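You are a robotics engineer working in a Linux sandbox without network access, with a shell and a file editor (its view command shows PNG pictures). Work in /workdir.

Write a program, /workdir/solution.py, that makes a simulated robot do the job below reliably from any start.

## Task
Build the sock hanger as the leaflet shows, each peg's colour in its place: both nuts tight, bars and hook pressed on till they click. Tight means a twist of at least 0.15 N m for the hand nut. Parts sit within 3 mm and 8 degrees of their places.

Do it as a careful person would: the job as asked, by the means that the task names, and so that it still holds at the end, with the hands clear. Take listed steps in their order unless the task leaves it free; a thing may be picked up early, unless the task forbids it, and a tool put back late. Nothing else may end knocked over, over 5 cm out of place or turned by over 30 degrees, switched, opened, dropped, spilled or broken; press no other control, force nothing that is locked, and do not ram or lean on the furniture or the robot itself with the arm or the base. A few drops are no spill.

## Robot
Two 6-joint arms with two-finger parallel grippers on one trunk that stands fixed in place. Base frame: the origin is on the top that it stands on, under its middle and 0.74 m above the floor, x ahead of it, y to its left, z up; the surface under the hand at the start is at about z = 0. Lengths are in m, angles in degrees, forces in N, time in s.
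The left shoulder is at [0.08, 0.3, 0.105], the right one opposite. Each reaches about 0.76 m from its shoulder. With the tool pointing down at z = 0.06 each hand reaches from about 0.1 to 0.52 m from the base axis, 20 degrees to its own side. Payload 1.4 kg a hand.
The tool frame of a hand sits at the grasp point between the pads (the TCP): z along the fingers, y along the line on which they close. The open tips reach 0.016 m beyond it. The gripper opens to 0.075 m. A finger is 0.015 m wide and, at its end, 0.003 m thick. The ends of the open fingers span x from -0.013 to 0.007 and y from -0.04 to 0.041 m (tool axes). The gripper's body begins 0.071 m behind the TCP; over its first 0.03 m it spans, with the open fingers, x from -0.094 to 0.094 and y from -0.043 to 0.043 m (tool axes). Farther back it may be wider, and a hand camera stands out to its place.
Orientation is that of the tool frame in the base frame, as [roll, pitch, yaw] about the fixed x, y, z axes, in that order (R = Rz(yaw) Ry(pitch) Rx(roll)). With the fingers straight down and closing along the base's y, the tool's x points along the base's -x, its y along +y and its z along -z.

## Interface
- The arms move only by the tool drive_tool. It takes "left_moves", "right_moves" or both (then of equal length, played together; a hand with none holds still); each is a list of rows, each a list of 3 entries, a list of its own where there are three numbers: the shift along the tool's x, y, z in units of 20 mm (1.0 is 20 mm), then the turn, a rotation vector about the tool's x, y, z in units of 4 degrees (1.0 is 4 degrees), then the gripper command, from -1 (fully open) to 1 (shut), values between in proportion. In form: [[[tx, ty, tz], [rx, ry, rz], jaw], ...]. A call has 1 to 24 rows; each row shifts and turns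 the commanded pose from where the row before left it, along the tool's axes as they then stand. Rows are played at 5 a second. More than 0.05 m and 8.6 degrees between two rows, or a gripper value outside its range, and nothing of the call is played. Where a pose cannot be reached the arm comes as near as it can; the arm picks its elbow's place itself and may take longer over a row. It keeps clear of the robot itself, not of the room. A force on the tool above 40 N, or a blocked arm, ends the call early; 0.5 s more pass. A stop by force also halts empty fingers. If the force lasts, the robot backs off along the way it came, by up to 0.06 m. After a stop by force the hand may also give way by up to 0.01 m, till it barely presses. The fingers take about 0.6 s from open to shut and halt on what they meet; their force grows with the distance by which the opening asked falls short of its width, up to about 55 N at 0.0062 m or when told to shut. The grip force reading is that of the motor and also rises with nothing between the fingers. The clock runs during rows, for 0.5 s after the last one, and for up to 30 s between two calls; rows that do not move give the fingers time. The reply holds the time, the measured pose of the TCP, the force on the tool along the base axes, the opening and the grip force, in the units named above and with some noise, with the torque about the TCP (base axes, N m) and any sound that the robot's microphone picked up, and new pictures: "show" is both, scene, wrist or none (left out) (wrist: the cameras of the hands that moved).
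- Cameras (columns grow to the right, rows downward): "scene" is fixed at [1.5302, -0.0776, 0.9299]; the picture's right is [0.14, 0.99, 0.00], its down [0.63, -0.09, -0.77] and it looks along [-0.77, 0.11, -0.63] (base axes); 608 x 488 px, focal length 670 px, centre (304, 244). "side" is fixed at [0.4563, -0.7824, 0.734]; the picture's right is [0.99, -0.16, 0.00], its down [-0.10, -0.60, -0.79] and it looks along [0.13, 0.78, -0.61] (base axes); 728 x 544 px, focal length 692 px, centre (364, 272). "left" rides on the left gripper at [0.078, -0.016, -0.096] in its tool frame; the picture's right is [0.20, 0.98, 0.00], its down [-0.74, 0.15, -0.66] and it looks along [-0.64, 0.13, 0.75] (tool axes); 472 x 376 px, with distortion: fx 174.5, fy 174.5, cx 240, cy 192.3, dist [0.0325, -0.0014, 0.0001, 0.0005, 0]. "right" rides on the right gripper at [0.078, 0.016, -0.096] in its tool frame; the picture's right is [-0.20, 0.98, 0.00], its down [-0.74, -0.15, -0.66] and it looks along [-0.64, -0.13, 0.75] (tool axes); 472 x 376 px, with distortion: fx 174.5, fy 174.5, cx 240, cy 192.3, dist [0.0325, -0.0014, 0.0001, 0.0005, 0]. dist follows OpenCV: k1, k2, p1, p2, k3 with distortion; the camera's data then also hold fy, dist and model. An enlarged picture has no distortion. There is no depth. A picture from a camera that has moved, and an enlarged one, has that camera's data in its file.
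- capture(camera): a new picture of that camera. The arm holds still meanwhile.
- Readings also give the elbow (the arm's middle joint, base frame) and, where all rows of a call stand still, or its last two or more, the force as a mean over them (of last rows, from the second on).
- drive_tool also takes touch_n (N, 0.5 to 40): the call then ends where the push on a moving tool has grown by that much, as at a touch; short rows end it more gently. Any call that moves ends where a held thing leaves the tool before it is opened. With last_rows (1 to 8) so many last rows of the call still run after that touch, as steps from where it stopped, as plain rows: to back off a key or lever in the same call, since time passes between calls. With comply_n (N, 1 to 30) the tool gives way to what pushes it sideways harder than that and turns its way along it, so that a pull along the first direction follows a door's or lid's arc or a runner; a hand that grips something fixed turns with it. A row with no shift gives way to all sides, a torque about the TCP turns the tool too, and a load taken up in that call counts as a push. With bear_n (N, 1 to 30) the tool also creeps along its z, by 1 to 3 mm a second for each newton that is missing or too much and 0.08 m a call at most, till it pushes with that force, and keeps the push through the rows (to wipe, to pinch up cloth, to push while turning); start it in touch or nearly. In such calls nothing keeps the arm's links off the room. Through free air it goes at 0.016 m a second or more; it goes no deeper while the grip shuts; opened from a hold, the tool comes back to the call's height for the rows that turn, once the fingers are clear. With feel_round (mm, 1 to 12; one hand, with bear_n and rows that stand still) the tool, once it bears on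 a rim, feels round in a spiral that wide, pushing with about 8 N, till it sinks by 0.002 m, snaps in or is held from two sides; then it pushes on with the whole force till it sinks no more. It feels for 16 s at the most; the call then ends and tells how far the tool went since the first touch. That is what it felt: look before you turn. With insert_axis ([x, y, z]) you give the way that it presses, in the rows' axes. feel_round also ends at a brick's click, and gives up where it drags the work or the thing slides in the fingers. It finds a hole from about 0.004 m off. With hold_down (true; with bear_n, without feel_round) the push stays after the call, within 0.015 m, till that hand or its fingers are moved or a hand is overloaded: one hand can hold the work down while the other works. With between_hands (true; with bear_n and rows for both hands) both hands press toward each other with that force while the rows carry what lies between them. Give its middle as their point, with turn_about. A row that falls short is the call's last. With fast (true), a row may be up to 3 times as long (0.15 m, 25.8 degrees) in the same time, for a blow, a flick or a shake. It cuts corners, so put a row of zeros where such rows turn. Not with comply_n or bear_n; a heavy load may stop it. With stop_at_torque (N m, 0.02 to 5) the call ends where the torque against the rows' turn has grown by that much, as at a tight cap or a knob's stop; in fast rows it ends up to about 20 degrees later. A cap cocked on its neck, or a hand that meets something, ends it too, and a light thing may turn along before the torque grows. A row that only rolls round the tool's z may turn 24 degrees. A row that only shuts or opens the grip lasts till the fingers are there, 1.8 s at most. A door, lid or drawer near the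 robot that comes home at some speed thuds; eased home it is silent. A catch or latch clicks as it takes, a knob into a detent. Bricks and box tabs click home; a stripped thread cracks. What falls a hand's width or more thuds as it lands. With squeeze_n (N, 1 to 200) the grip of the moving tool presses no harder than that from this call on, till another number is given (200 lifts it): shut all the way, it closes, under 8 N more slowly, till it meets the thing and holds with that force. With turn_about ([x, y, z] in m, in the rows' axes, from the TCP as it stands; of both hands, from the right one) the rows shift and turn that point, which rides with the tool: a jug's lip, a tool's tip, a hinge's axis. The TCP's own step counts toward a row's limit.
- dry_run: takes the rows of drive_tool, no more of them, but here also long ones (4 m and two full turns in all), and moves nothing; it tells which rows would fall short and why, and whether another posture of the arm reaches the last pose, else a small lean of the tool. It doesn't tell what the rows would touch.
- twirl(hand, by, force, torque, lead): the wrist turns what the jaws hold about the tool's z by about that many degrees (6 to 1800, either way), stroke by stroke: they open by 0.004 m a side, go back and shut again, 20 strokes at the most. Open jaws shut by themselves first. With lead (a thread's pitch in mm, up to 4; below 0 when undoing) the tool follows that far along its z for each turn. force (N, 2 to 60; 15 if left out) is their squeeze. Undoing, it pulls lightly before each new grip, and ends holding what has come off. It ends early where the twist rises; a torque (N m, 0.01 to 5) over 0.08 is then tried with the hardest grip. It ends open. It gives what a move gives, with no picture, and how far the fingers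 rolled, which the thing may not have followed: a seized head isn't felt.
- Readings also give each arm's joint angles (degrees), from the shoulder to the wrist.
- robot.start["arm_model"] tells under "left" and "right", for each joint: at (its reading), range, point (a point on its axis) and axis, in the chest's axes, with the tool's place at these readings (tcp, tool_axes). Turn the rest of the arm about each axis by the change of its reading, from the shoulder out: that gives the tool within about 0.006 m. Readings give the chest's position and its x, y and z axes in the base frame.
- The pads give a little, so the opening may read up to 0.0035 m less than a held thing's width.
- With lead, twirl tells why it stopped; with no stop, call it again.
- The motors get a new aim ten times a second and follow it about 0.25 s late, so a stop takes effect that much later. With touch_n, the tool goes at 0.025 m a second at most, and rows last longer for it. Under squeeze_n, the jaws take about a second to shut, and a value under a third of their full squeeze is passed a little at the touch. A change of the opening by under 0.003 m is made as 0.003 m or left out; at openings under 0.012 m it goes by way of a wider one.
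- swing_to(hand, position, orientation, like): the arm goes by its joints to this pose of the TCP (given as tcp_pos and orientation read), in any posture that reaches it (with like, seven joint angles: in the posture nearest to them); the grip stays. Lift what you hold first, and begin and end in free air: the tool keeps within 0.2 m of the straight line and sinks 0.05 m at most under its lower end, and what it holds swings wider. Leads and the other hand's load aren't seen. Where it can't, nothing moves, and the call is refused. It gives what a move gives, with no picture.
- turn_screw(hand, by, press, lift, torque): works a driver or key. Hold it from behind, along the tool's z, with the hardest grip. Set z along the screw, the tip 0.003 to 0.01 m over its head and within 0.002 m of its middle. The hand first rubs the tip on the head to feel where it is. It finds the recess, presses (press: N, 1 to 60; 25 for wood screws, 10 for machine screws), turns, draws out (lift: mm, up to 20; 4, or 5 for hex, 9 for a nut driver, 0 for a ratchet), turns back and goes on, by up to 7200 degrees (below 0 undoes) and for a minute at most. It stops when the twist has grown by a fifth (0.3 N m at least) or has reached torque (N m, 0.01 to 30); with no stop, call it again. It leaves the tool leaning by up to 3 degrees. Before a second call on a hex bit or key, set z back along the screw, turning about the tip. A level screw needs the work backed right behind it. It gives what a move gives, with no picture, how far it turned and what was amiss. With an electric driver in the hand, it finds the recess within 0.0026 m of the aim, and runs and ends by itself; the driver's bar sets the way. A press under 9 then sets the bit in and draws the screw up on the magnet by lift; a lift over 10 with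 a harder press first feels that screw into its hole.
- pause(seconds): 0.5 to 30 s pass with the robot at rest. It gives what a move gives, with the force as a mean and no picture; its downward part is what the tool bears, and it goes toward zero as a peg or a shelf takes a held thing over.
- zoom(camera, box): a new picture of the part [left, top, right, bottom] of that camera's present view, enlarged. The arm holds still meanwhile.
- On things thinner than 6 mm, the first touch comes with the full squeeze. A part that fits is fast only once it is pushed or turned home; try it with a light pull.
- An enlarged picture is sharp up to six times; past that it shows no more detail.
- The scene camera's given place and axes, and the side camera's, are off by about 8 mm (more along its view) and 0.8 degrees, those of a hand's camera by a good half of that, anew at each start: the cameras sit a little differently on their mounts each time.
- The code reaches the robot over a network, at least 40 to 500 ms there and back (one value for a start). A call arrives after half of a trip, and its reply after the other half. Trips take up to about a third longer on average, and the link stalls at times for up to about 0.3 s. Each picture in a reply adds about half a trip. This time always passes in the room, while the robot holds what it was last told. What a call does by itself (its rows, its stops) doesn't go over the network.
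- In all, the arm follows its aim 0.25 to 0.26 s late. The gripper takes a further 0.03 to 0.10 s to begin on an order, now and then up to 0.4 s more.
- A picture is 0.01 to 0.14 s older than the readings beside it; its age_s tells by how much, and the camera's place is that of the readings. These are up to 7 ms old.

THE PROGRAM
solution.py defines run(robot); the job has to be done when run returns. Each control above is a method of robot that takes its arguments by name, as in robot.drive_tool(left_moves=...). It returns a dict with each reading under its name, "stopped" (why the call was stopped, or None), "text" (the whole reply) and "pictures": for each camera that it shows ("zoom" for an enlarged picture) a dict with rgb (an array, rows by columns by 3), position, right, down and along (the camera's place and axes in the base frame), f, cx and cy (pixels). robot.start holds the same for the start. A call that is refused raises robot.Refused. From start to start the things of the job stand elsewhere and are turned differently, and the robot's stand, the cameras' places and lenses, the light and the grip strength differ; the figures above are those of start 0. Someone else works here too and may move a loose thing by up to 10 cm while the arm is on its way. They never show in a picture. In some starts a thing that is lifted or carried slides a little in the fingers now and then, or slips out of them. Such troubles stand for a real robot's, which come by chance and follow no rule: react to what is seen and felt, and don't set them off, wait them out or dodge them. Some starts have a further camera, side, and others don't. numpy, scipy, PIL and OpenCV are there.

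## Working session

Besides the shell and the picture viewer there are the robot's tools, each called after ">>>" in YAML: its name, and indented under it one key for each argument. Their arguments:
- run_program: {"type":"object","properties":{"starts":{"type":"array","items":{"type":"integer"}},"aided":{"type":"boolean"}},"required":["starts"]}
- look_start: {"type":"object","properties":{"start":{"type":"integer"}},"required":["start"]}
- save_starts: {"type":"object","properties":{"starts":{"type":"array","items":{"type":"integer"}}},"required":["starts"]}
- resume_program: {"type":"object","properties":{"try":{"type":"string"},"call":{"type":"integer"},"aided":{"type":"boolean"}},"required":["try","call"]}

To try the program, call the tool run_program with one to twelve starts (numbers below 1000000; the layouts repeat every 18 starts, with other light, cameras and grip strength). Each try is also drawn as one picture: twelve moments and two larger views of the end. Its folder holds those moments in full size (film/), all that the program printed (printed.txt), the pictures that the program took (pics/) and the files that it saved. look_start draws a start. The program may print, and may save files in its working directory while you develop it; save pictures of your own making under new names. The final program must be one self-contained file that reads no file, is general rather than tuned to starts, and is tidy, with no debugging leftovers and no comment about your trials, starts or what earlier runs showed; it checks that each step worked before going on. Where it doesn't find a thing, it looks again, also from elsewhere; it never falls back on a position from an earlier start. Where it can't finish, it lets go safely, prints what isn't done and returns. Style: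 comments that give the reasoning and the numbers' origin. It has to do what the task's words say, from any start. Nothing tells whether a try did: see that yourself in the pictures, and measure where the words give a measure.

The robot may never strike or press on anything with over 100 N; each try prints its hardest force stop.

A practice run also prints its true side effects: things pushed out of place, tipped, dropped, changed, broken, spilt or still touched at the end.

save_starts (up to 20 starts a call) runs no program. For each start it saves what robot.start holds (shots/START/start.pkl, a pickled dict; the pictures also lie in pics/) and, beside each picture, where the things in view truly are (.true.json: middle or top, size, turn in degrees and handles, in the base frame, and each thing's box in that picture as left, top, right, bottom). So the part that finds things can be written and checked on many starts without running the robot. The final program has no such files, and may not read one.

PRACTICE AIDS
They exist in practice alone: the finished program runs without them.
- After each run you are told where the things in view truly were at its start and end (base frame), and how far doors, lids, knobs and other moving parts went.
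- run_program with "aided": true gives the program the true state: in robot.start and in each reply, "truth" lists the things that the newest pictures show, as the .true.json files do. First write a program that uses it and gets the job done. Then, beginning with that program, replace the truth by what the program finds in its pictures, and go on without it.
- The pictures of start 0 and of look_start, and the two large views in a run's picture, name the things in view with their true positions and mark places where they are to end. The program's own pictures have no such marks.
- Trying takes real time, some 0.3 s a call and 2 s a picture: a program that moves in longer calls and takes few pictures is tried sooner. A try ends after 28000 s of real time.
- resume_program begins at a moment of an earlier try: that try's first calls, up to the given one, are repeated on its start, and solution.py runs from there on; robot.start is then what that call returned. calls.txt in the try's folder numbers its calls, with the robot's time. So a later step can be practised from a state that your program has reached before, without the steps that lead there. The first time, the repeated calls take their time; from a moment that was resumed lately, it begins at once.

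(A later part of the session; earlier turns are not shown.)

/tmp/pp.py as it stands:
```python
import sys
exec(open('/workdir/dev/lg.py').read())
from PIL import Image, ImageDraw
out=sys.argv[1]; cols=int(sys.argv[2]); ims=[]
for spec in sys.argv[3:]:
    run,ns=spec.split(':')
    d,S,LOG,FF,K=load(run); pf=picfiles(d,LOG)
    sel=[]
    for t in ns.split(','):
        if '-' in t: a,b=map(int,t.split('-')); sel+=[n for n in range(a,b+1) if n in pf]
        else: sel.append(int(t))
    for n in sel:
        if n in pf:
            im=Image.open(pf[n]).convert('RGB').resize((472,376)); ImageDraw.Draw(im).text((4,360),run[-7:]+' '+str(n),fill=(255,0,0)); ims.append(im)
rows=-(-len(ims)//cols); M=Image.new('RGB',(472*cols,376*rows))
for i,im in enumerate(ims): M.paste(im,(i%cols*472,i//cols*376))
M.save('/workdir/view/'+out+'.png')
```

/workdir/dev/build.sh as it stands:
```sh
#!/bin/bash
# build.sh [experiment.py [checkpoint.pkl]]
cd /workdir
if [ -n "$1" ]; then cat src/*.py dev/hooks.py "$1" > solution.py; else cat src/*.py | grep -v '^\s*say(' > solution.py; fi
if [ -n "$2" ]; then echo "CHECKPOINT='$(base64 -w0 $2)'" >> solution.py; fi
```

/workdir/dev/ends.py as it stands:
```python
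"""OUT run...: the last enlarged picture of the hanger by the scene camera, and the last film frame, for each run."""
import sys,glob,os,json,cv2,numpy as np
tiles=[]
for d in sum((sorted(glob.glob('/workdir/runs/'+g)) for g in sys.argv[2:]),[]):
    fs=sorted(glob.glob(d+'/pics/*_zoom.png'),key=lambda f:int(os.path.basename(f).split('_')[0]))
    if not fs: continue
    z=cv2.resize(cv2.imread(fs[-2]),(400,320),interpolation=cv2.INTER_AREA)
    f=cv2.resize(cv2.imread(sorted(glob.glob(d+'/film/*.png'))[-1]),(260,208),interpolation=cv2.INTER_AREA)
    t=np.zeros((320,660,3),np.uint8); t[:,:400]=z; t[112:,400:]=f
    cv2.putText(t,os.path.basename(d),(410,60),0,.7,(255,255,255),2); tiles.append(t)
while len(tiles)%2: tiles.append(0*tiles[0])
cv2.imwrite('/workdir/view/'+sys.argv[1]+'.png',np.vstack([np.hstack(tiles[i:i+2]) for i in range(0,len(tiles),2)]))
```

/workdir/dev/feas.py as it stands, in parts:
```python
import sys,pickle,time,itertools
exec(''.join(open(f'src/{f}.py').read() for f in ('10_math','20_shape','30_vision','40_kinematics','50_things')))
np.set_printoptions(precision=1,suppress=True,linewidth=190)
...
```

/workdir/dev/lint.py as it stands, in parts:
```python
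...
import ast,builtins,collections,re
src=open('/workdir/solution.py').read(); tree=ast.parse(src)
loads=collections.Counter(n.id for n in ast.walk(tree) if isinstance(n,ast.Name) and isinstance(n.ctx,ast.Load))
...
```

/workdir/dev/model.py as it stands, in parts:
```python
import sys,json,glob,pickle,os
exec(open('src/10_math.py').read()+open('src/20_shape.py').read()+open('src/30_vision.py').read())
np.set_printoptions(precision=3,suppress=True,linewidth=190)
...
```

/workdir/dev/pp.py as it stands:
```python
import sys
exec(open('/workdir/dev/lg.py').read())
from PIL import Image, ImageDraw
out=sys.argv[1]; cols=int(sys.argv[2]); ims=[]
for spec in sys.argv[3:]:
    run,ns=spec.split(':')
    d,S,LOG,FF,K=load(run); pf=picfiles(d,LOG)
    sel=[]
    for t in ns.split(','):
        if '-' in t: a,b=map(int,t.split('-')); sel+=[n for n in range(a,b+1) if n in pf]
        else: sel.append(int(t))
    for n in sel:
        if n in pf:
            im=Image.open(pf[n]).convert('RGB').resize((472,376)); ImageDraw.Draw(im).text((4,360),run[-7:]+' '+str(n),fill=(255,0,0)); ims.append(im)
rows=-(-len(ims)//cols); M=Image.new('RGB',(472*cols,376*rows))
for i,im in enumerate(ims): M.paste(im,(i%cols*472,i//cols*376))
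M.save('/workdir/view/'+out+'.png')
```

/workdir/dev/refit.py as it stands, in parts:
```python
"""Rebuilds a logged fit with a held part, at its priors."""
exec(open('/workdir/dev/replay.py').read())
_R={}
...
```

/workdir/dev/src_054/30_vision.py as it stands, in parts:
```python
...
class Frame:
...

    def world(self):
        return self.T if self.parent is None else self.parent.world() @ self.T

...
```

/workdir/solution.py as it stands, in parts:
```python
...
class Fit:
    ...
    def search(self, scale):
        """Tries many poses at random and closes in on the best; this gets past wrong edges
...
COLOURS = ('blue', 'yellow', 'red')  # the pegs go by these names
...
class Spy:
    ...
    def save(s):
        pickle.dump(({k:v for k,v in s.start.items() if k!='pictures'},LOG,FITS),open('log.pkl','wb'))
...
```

View /workdir/view/m82.png

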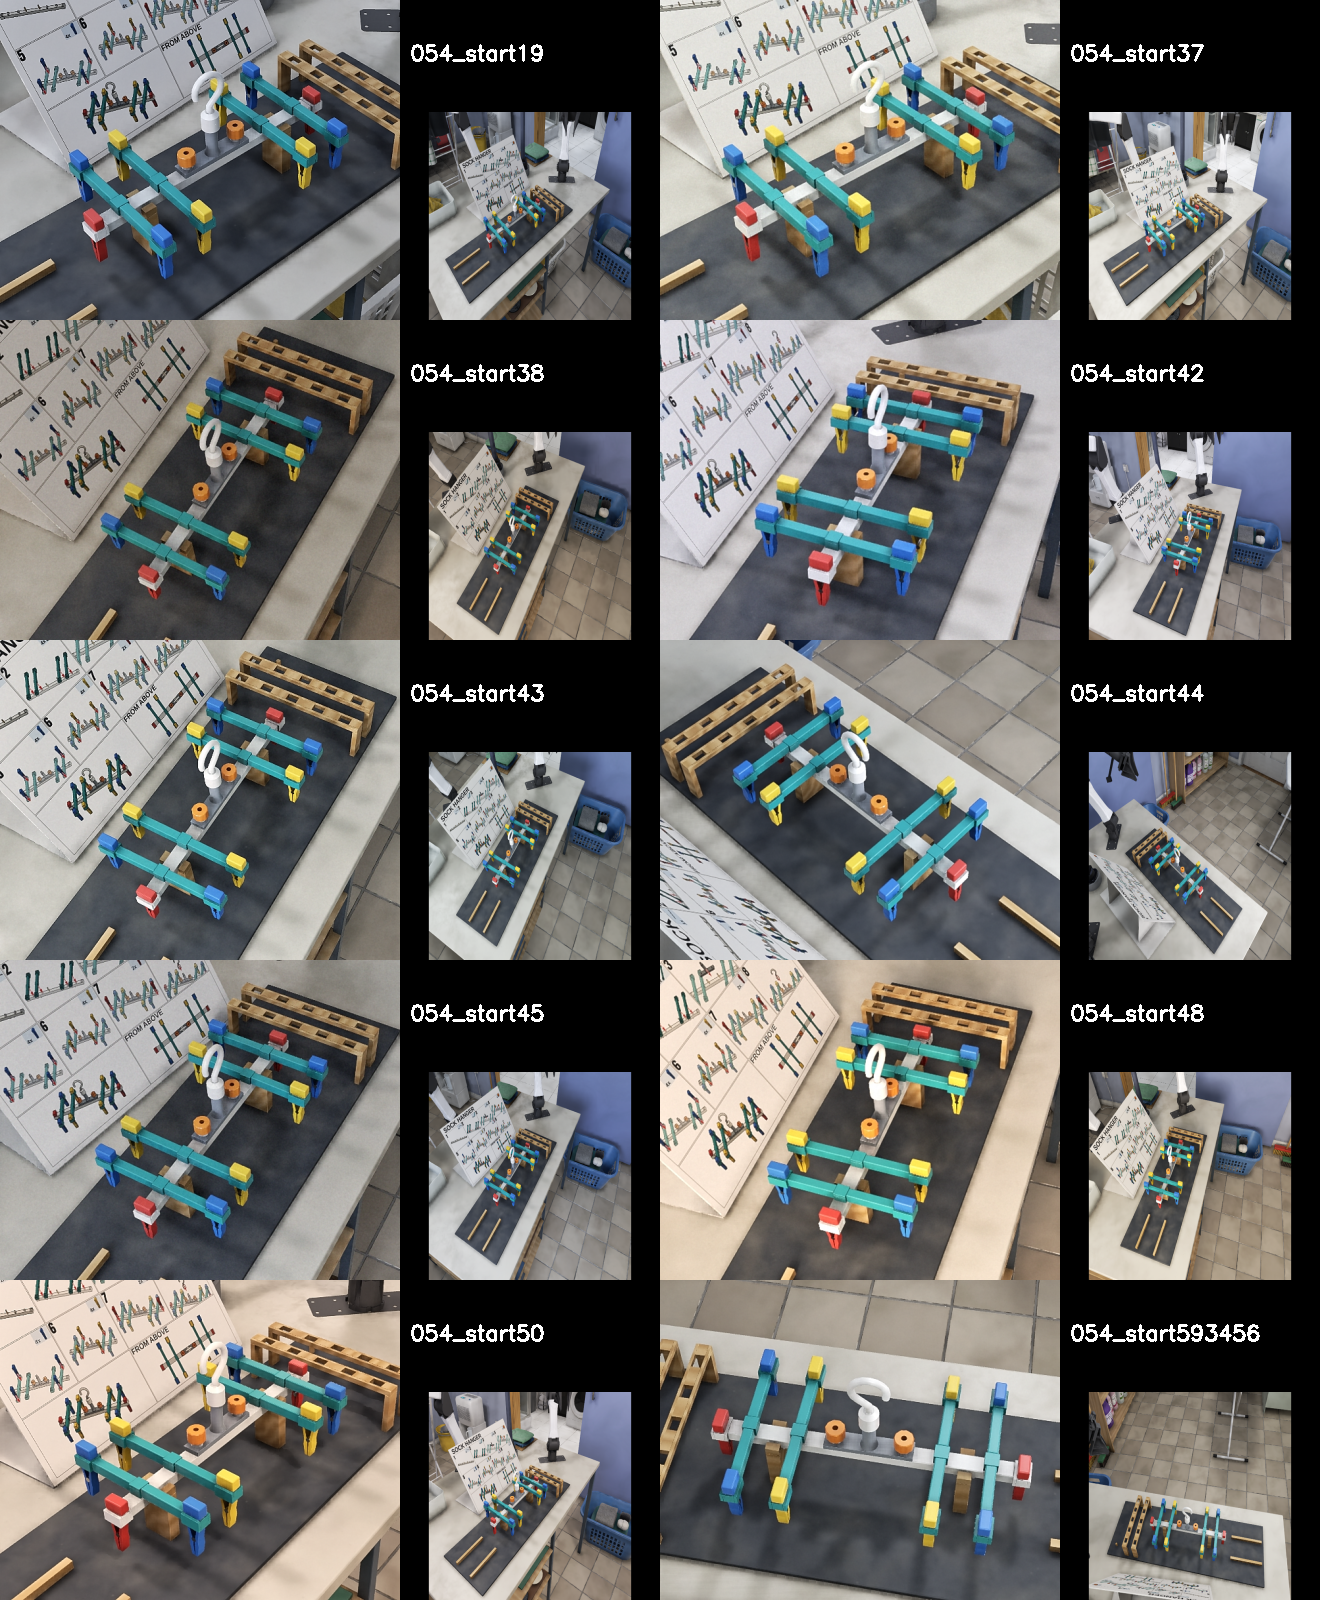

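```bash
cd /workdir; grep -v '\] fit ' runs/054_start37/trace.txt | awk -F'[][ ]' '$2>=640 && $2<=700' | cut -c1-170 | head -20; grep -v '\] fit ' runs/054_start37/trace.txt | awk -F'[][ ]' '$2>=945 && $2<=1000' | cut -c1-170 | head -20; python3 dev/pp.py m83 4 054_start37:640-665
```

```text
[640 988s] STOPPED drive_tool stopped in row 3 (right hand): the torque grew by the amount asked; the commanded pose is now the measured one
[640 988s]   turn 55 4 0.0194 stopped in row 3 (right hand): the torque grew by the amount asked; the commanded pose is now the measured one ['stopped', 'stopped in row 3
[647 994s] tray [ 0.49 -0.44 -0.   -0.   -0.01 -0.36]
[647 994s] checkpoint nut1
[647 994s] cpu 10
[647 994s] plan nut 3.1 110 [('left', [30.0, 100.0, 8.0], (50, -19), 43), ('left', [-37.0, -1.0, 106.0], (50, 9), 77)]
[651 1005s] TROUBLE the nut is not where it was
[655 1009s] tray [-0.17 -0.1  -0.   -0.   -0.01  0.03]
[657 1009s] strays []
[659 1009s] locate nut 1.12 [  48.02   47.31    8.05   -0.05    0.02 -131.82]
[663 1022s] locate nut 1.21 [48.36 47.92  8.05 -0.    0.04  6.44]
[663 1022s] plan nut 7.1 221 [('left', [48.0, 48.0, 8.0], (50, -34), 27), ('left', [-38.0, -1.0, 105.0], (50, 20), 77)]
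[672 1043s]   grip [ 0.7  -0.87  0.78]
[681 1055s]   over [-0.09 -1.01  8.61] aside [0. 0.] roll -0.6 crook 81
[683 1058s]   read [ 4.28  0.54 -3.9 ]
[685 1058s]   peck 10 seen [4.74 0.75 0.24] [-0.72 -0.8  -0.14] base [ 0.23  0.11 -2.24  0.02  0.06 -0.01]
[689 1060s]   over [-4.19 -1.75  4.09] aside [-1.8  -0.45] roll -0.6 crook 82
[690 1063s]   read [ 0.28  0.37 -3.59]
[693 1063s]   peck 7 seen [ 1.04  0.38 -1.19] [-0.94 -0.69  0.32] base [ 0.12  0.06 -0.49  0.02  0.05 -0.03]
[694 1066s]   read [-1.11 -0.52 -8.7 ]
[945 1529s] blue [ 0.63  0.44  0.19 -0.44  1.67 -1.37] spine [-0.42 -0.07  0.32 -0.66 -0.05  0.1 ]
[945 1529s] checkpoint blue
[945 1529s] cpu 13
[945 1529s] plan yellow 7.5 214 [('left', [-272.0, 46.0, 76.0], (77, 0), 137), ('left', [80.0, 82.0, 106.0], (77, -1), 61)]
[951 1538s]   grip [0.04 0.84 0.55]
[953 1542s] STOPPED drive_tool stopped in row 3 (left hand): the held thing left the tool; the commanded pose is now the measured one
[953 1542s] TROUBLE the yellow slipped from the fingers
[958 1546s] tray [-0.22 -0.2  -0.    0.01  0.   -0.05]
[960 1546s] strays []
[962 1546s] locate yellow 1.26 [-272.   46.   76.    0.    0.    0.]
[965 1554s] locate yellow 1.3 [-272.   46.   76.    0.    0.    0.]
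[965 1554s] plan yellow 8.1 104 [('left', [-272.0, 46.0, 76.0], (77, -1), 134), ('left', [81.0, 81.0, 105.0], (77, -1), 62)]
[971 1563s]   grip [ 0.27  0.15 -0.01]
[973 1566s]   lift 0.018 [-3.28  1.39  2.85] [-1.25  2.01 -2.34] [ 2. -1. -7.]
[974 1569s]   lift 0.036 [-1.76  0.77 26.42] [-0.83  1.49 -1.6 ] [-0.6 -0.7 -3.3]
[982 1578s]   over [1.38 2.85 8.21] aside [0. 0.] roll -0.0 crook 66
[983 1580s]   read [ 0.13 -1.01 -4.72]
[985 1580s]   peck 7 seen [0.92 0.61 0.28] [ 2.56 -0.09  1.13] base [ 0.02  0.44 -0.07 -2.73 -0.14  0.02]
[989 1582s]   over [0.75 1.15 3.31] aside [-0.55 -0.36] roll -0.1 crook 65
[991 1586s]   read [ -0.57  -0.98 -10.08]
```

View /workdir/view/m83.png

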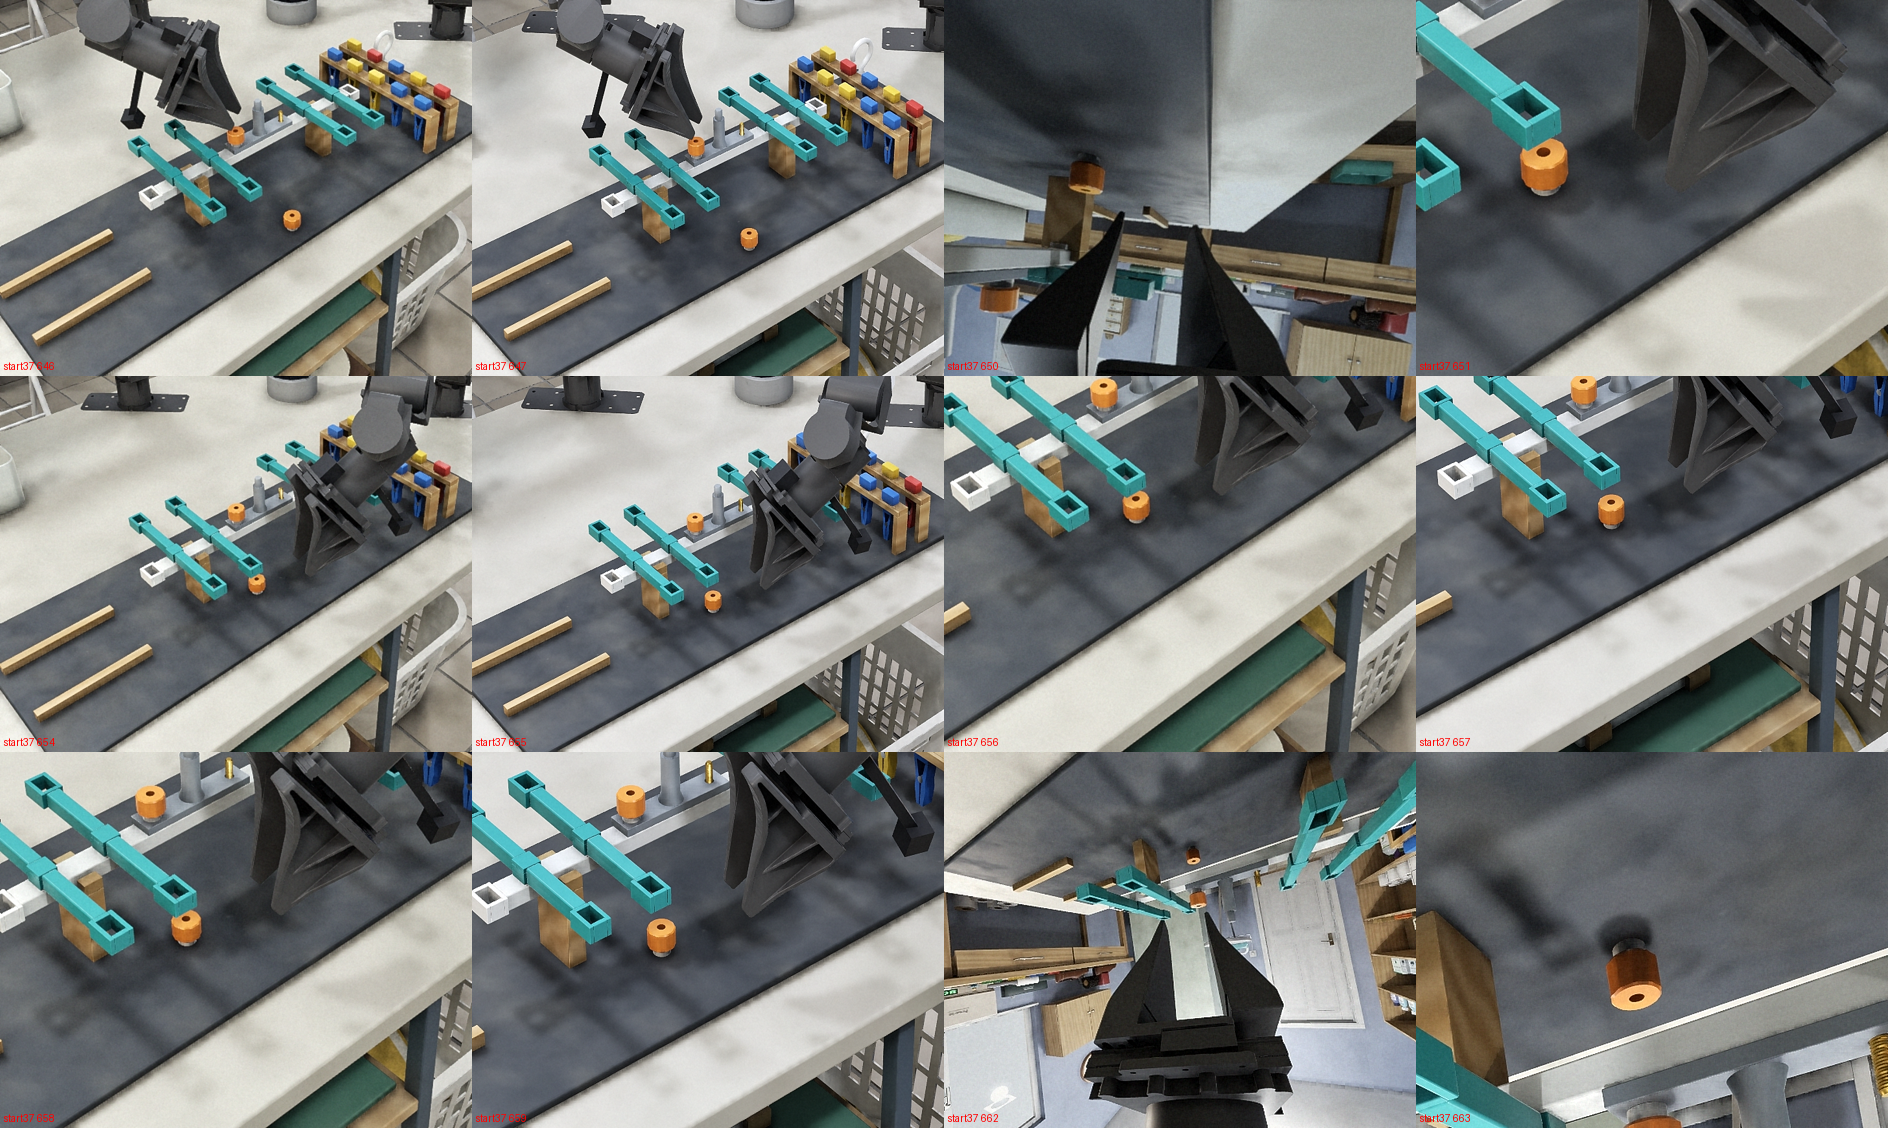

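```bash
cd /workdir; dev/build.sh; python3 dev/lint.py; grep -n -i -E "open\(|pickle|say\(|KIT\b|MMD|truth|debug|TODO|import " solution.py; echo ---; python3 - <<'E'
import tokenize,re
for t in tokenize.generate_tokens(open('/workdir/solution.py').readline):
    if t.type==tokenize.COMMENT or (t.type==tokenize.STRING and t.string.startswith('"""')):
        if re.search(r'\b(start|starts|trial|trials|run|runs|earlier|tried|practice|layout|seen in|was seen)\b',t.string,re.I): print(t.start[0],t.string[:170].replace('\n',' '))
E
sed -n 1,24p solution.py; sed -n '/    def enter(self/,/    def leave(self/p' solution.py | sed -n 18,34p; tail -14 solution.py
```

```text
2829 lines
13:import contextlib
14:import itertools
15:import math
17:import cv2
18:import numpy as np
19:from scipy.linalg import block_diag
20:from scipy.spatial.transform import Rotation
1197:    def kit(self):
1223:            fit = Fit(views, self.kit(), self.scene(), [self.tray]).solve(tries)
1538:        steady = [] if pressed else self.kit()
1616:        self.keep(self.fit([(left.camera, None)], [], self.kit()))
1771:            fit = self.fit([(camera, region) for region in regions], list(free), self.kit())
1788:        fit = self.fit([(arm.camera, None), (arm.camera, cube(point, (size, size, 0.04)))], [], self.kit())
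2781:        self.keep(self.fit([(camera, region) for camera in self.fixed], [self.spine], self.kit()))
---
160 """A piece that runs from one oblong to another (mm)."""
524 """Further tries start from poses drawn at random, and the one that finds most edges counts."""
691 # its wooden holders) and of the spine, x runs along the spine, from the racks to the rails.
1034 """Rows start from the aim, so a lost one is set anew; failing that, it is close to the readings."""
1544 """A pose of the hand, well clear of things, from which its camera sees a point past the         fingers; if it can be, from another side than from the `earlier` places."
2113 """The cheapest way to bring one of the parts to one of the ends, with up to two changes of grip at         the relays. Returns its cost and its first leg: arm, start, ho
2191 """The next leg for one of the parts (arm, start, hold and end), or nothing if there is none."""
2397 """Draws the load clear of things and leaves it where it can be taken anew, if need be just as it         hangs or as it lay at the start. Returns whether it was then see
2715 """Runs a nut down in a light grip, counting the turns, and then twists it in a hard one till the         wrist feels twice the twist that is asked for. The pads hold abo
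"""Builds the sock hanger that the leaflet shows.

The arms are soft and their readings are off by more than the parts' play, so nothing is placed by the
readings alone. Each thing has a shape, which is fitted to the edges in the cameras' pictures; the same fits
calibrate the cameras and the arms. A part is looked at before it is gripped, over its place, while it goes
in and after it is let go. Whatever isn't where it should be is sought anew and brought again.

From the top down: poses, shapes, fitting, kinematics, the things, the arms, the workplace, finding things,
taking and placing, and the job. Lengths are in m and angles in radians, unless a comment or a name says
otherwise. Costs only rank the ways to do a thing: about 1 is easy, and 10 is at the end of an arm's reach.
"""

import contextlib
import itertools
import math

import cv2
import numpy as np
from scipy.linalg import block_diag
from scipy.spatial.transform import Rotation

MM = 0.001
DEG = math.pi / 180
UP = np.array([0.0, 0.0, 1.0])

        def peck(cameras):
            """Where the load is seen to get. The joints trail by about as much as it is to go in, so the aim is
            lowered till the hand has come down, and again if the load is seen to stick near the mouth."""
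            for depth in (7, 10, 12, 15) if shallow else (7, 11, 15):
                arm.nudge(over(-depth * MM), free=False)
                if stands()[2] < -3.5 * MM or depth == 15:
                    fit = self.watch(arm, base, mouth, cameras=cameras, pressed=True)
                    seen = stands()
                    fit.undo()
                    if not -deep < seen[2] < -0.7 * MM:
                        break
            return seen

        self.travel(arm, over(APPROACH))
        self.keep(self.watch(arm, base, mouth, 2.5, cameras=1 + (part.name == 'bar')))  # the hand's camera sees a bar end on
        if end.entry == 0:
                ('the last look', self.look_over)]


def run(robot):
    job = Job(robot)
    steps = job.steps()
    try:
        while steps:
            steps[0][1]()
            steps.pop(0)
        print('The hanger is built.')
    except Exception as trouble:  # whatever it is, the hands are not to be left holding something
        print(f'Stopped, as {trouble}. Not done:', ', '.join(what for what, _ in steps))
        job.give_up()
```

```bash
cd /workdir; export OMP_NUM_THREADS=1 OPENBLAS_NUM_THREADS=1; python3 - <<'E'
import sys,re,glob
sys.path.insert(0,'/workdir/dev'); from ed import Ed
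e=Ed('src/30_vision.py')
e.rep('''    def world(self):
        return self.T if self.parent is None''','''    def __str__(self):
        return self.name + ' peg' * (self.name in COLOURS)

    def world(self):
        return self.T if self.parent is None'''); e.save()
for f in ('60_arm','75_finding','80_handling','85_job'):
    e=Ed(f'src/{f}.py'); e.s,n=re.subn(r'\{(part|parts\[0\]|arm\.load)\.name\}',r'{\1}',e.s); print(f,n); e.save()
e=Ed('src/80_handling.py'); e.rep("hangs or as it lay at the start. Returns","hangs or as it lay before. Returns"); e.save()
E
dev/build.sh dev/e25.py; python3 dev/mock.py 2 | tail -1; dev/build.sh; python3 dev/lint.py; grep -n "Trouble(f" solution.py | cut -c1-140; cp solution.py dev/final_055.py; cp -r src dev/src_055; md5sum solution.py
```

```text
60_arm 1
75_finding 1
80_handling 10
85_job 0
mock ok: calls 685 pictures 282 time 724 cpu 121.1
2832 lines
1052:            raise Trouble(f'the {part} slipped from the fingers')
1060:            raise Trouble(f'out of the {self.side} arm\'s reach')
1066:            raise Trouble(f'the {self.side} arm would not move ({refusal})')
1095:                raise Trouble(f'the {self.side} arm would not move ({refusal})')
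1138:            raise Trouble(f'out of the {self.side} arm\'s reach')
1357:            raise Trouble(f'out of the {arm.side} arm\'s reach')
1363:                raise Trouble(f'no free way for the {arm.side} arm')
1378:        raise Trouble(f'the {arm.side} arm was stopped: {stopped}')
1812:        raise Trouble(f'the {arm.side} camera does not show its fingers')
1892:            raise Trouble(f'the {part} is not to be found')
2213:            raise Trouble(f'there is no place to leave the {arm.load}')
2241:            raise Trouble(f'the {part} is not where it was')
2250:            raise Trouble(f'the jaws did not close on the {part}')
2264:                raise Trouble(f'the {part} sticks in its slot')
2286:        raise Trouble(f'the {part} is not seen in the hand')
2344:            raise Trouble(f'the {part} did not go in')
2374:            raise Trouble(f'the {part} is not where it was left')
2438:                raise Trouble(f'neither arm can take the {parts[0]} to its place')
2456:        raise Trouble(f'the {parts[0]} did not get to its place')
2475:            raise Trouble(f'the {arm.side} arm can\'t get at the {part} to press it')
4431a2078ccbacc58dd930a97003c3f7  solution.py
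```

```bash
cd /workdir && md5sum solution.py dev/final_055.py && wc -l solution.py && ls runs 2>/dev/null | tail -5; ls
```

```text
4431a2078ccbacc58dd930a97003c3f7  solution.py
4431a2078ccbacc58dd930a97003c3f7  dev/final_055.py
2831 solution.py
054_start44
054_start45
054_start48
054_start50
054_start593456
dev
pics
runs
shots
solution.py
src
start0
view
```

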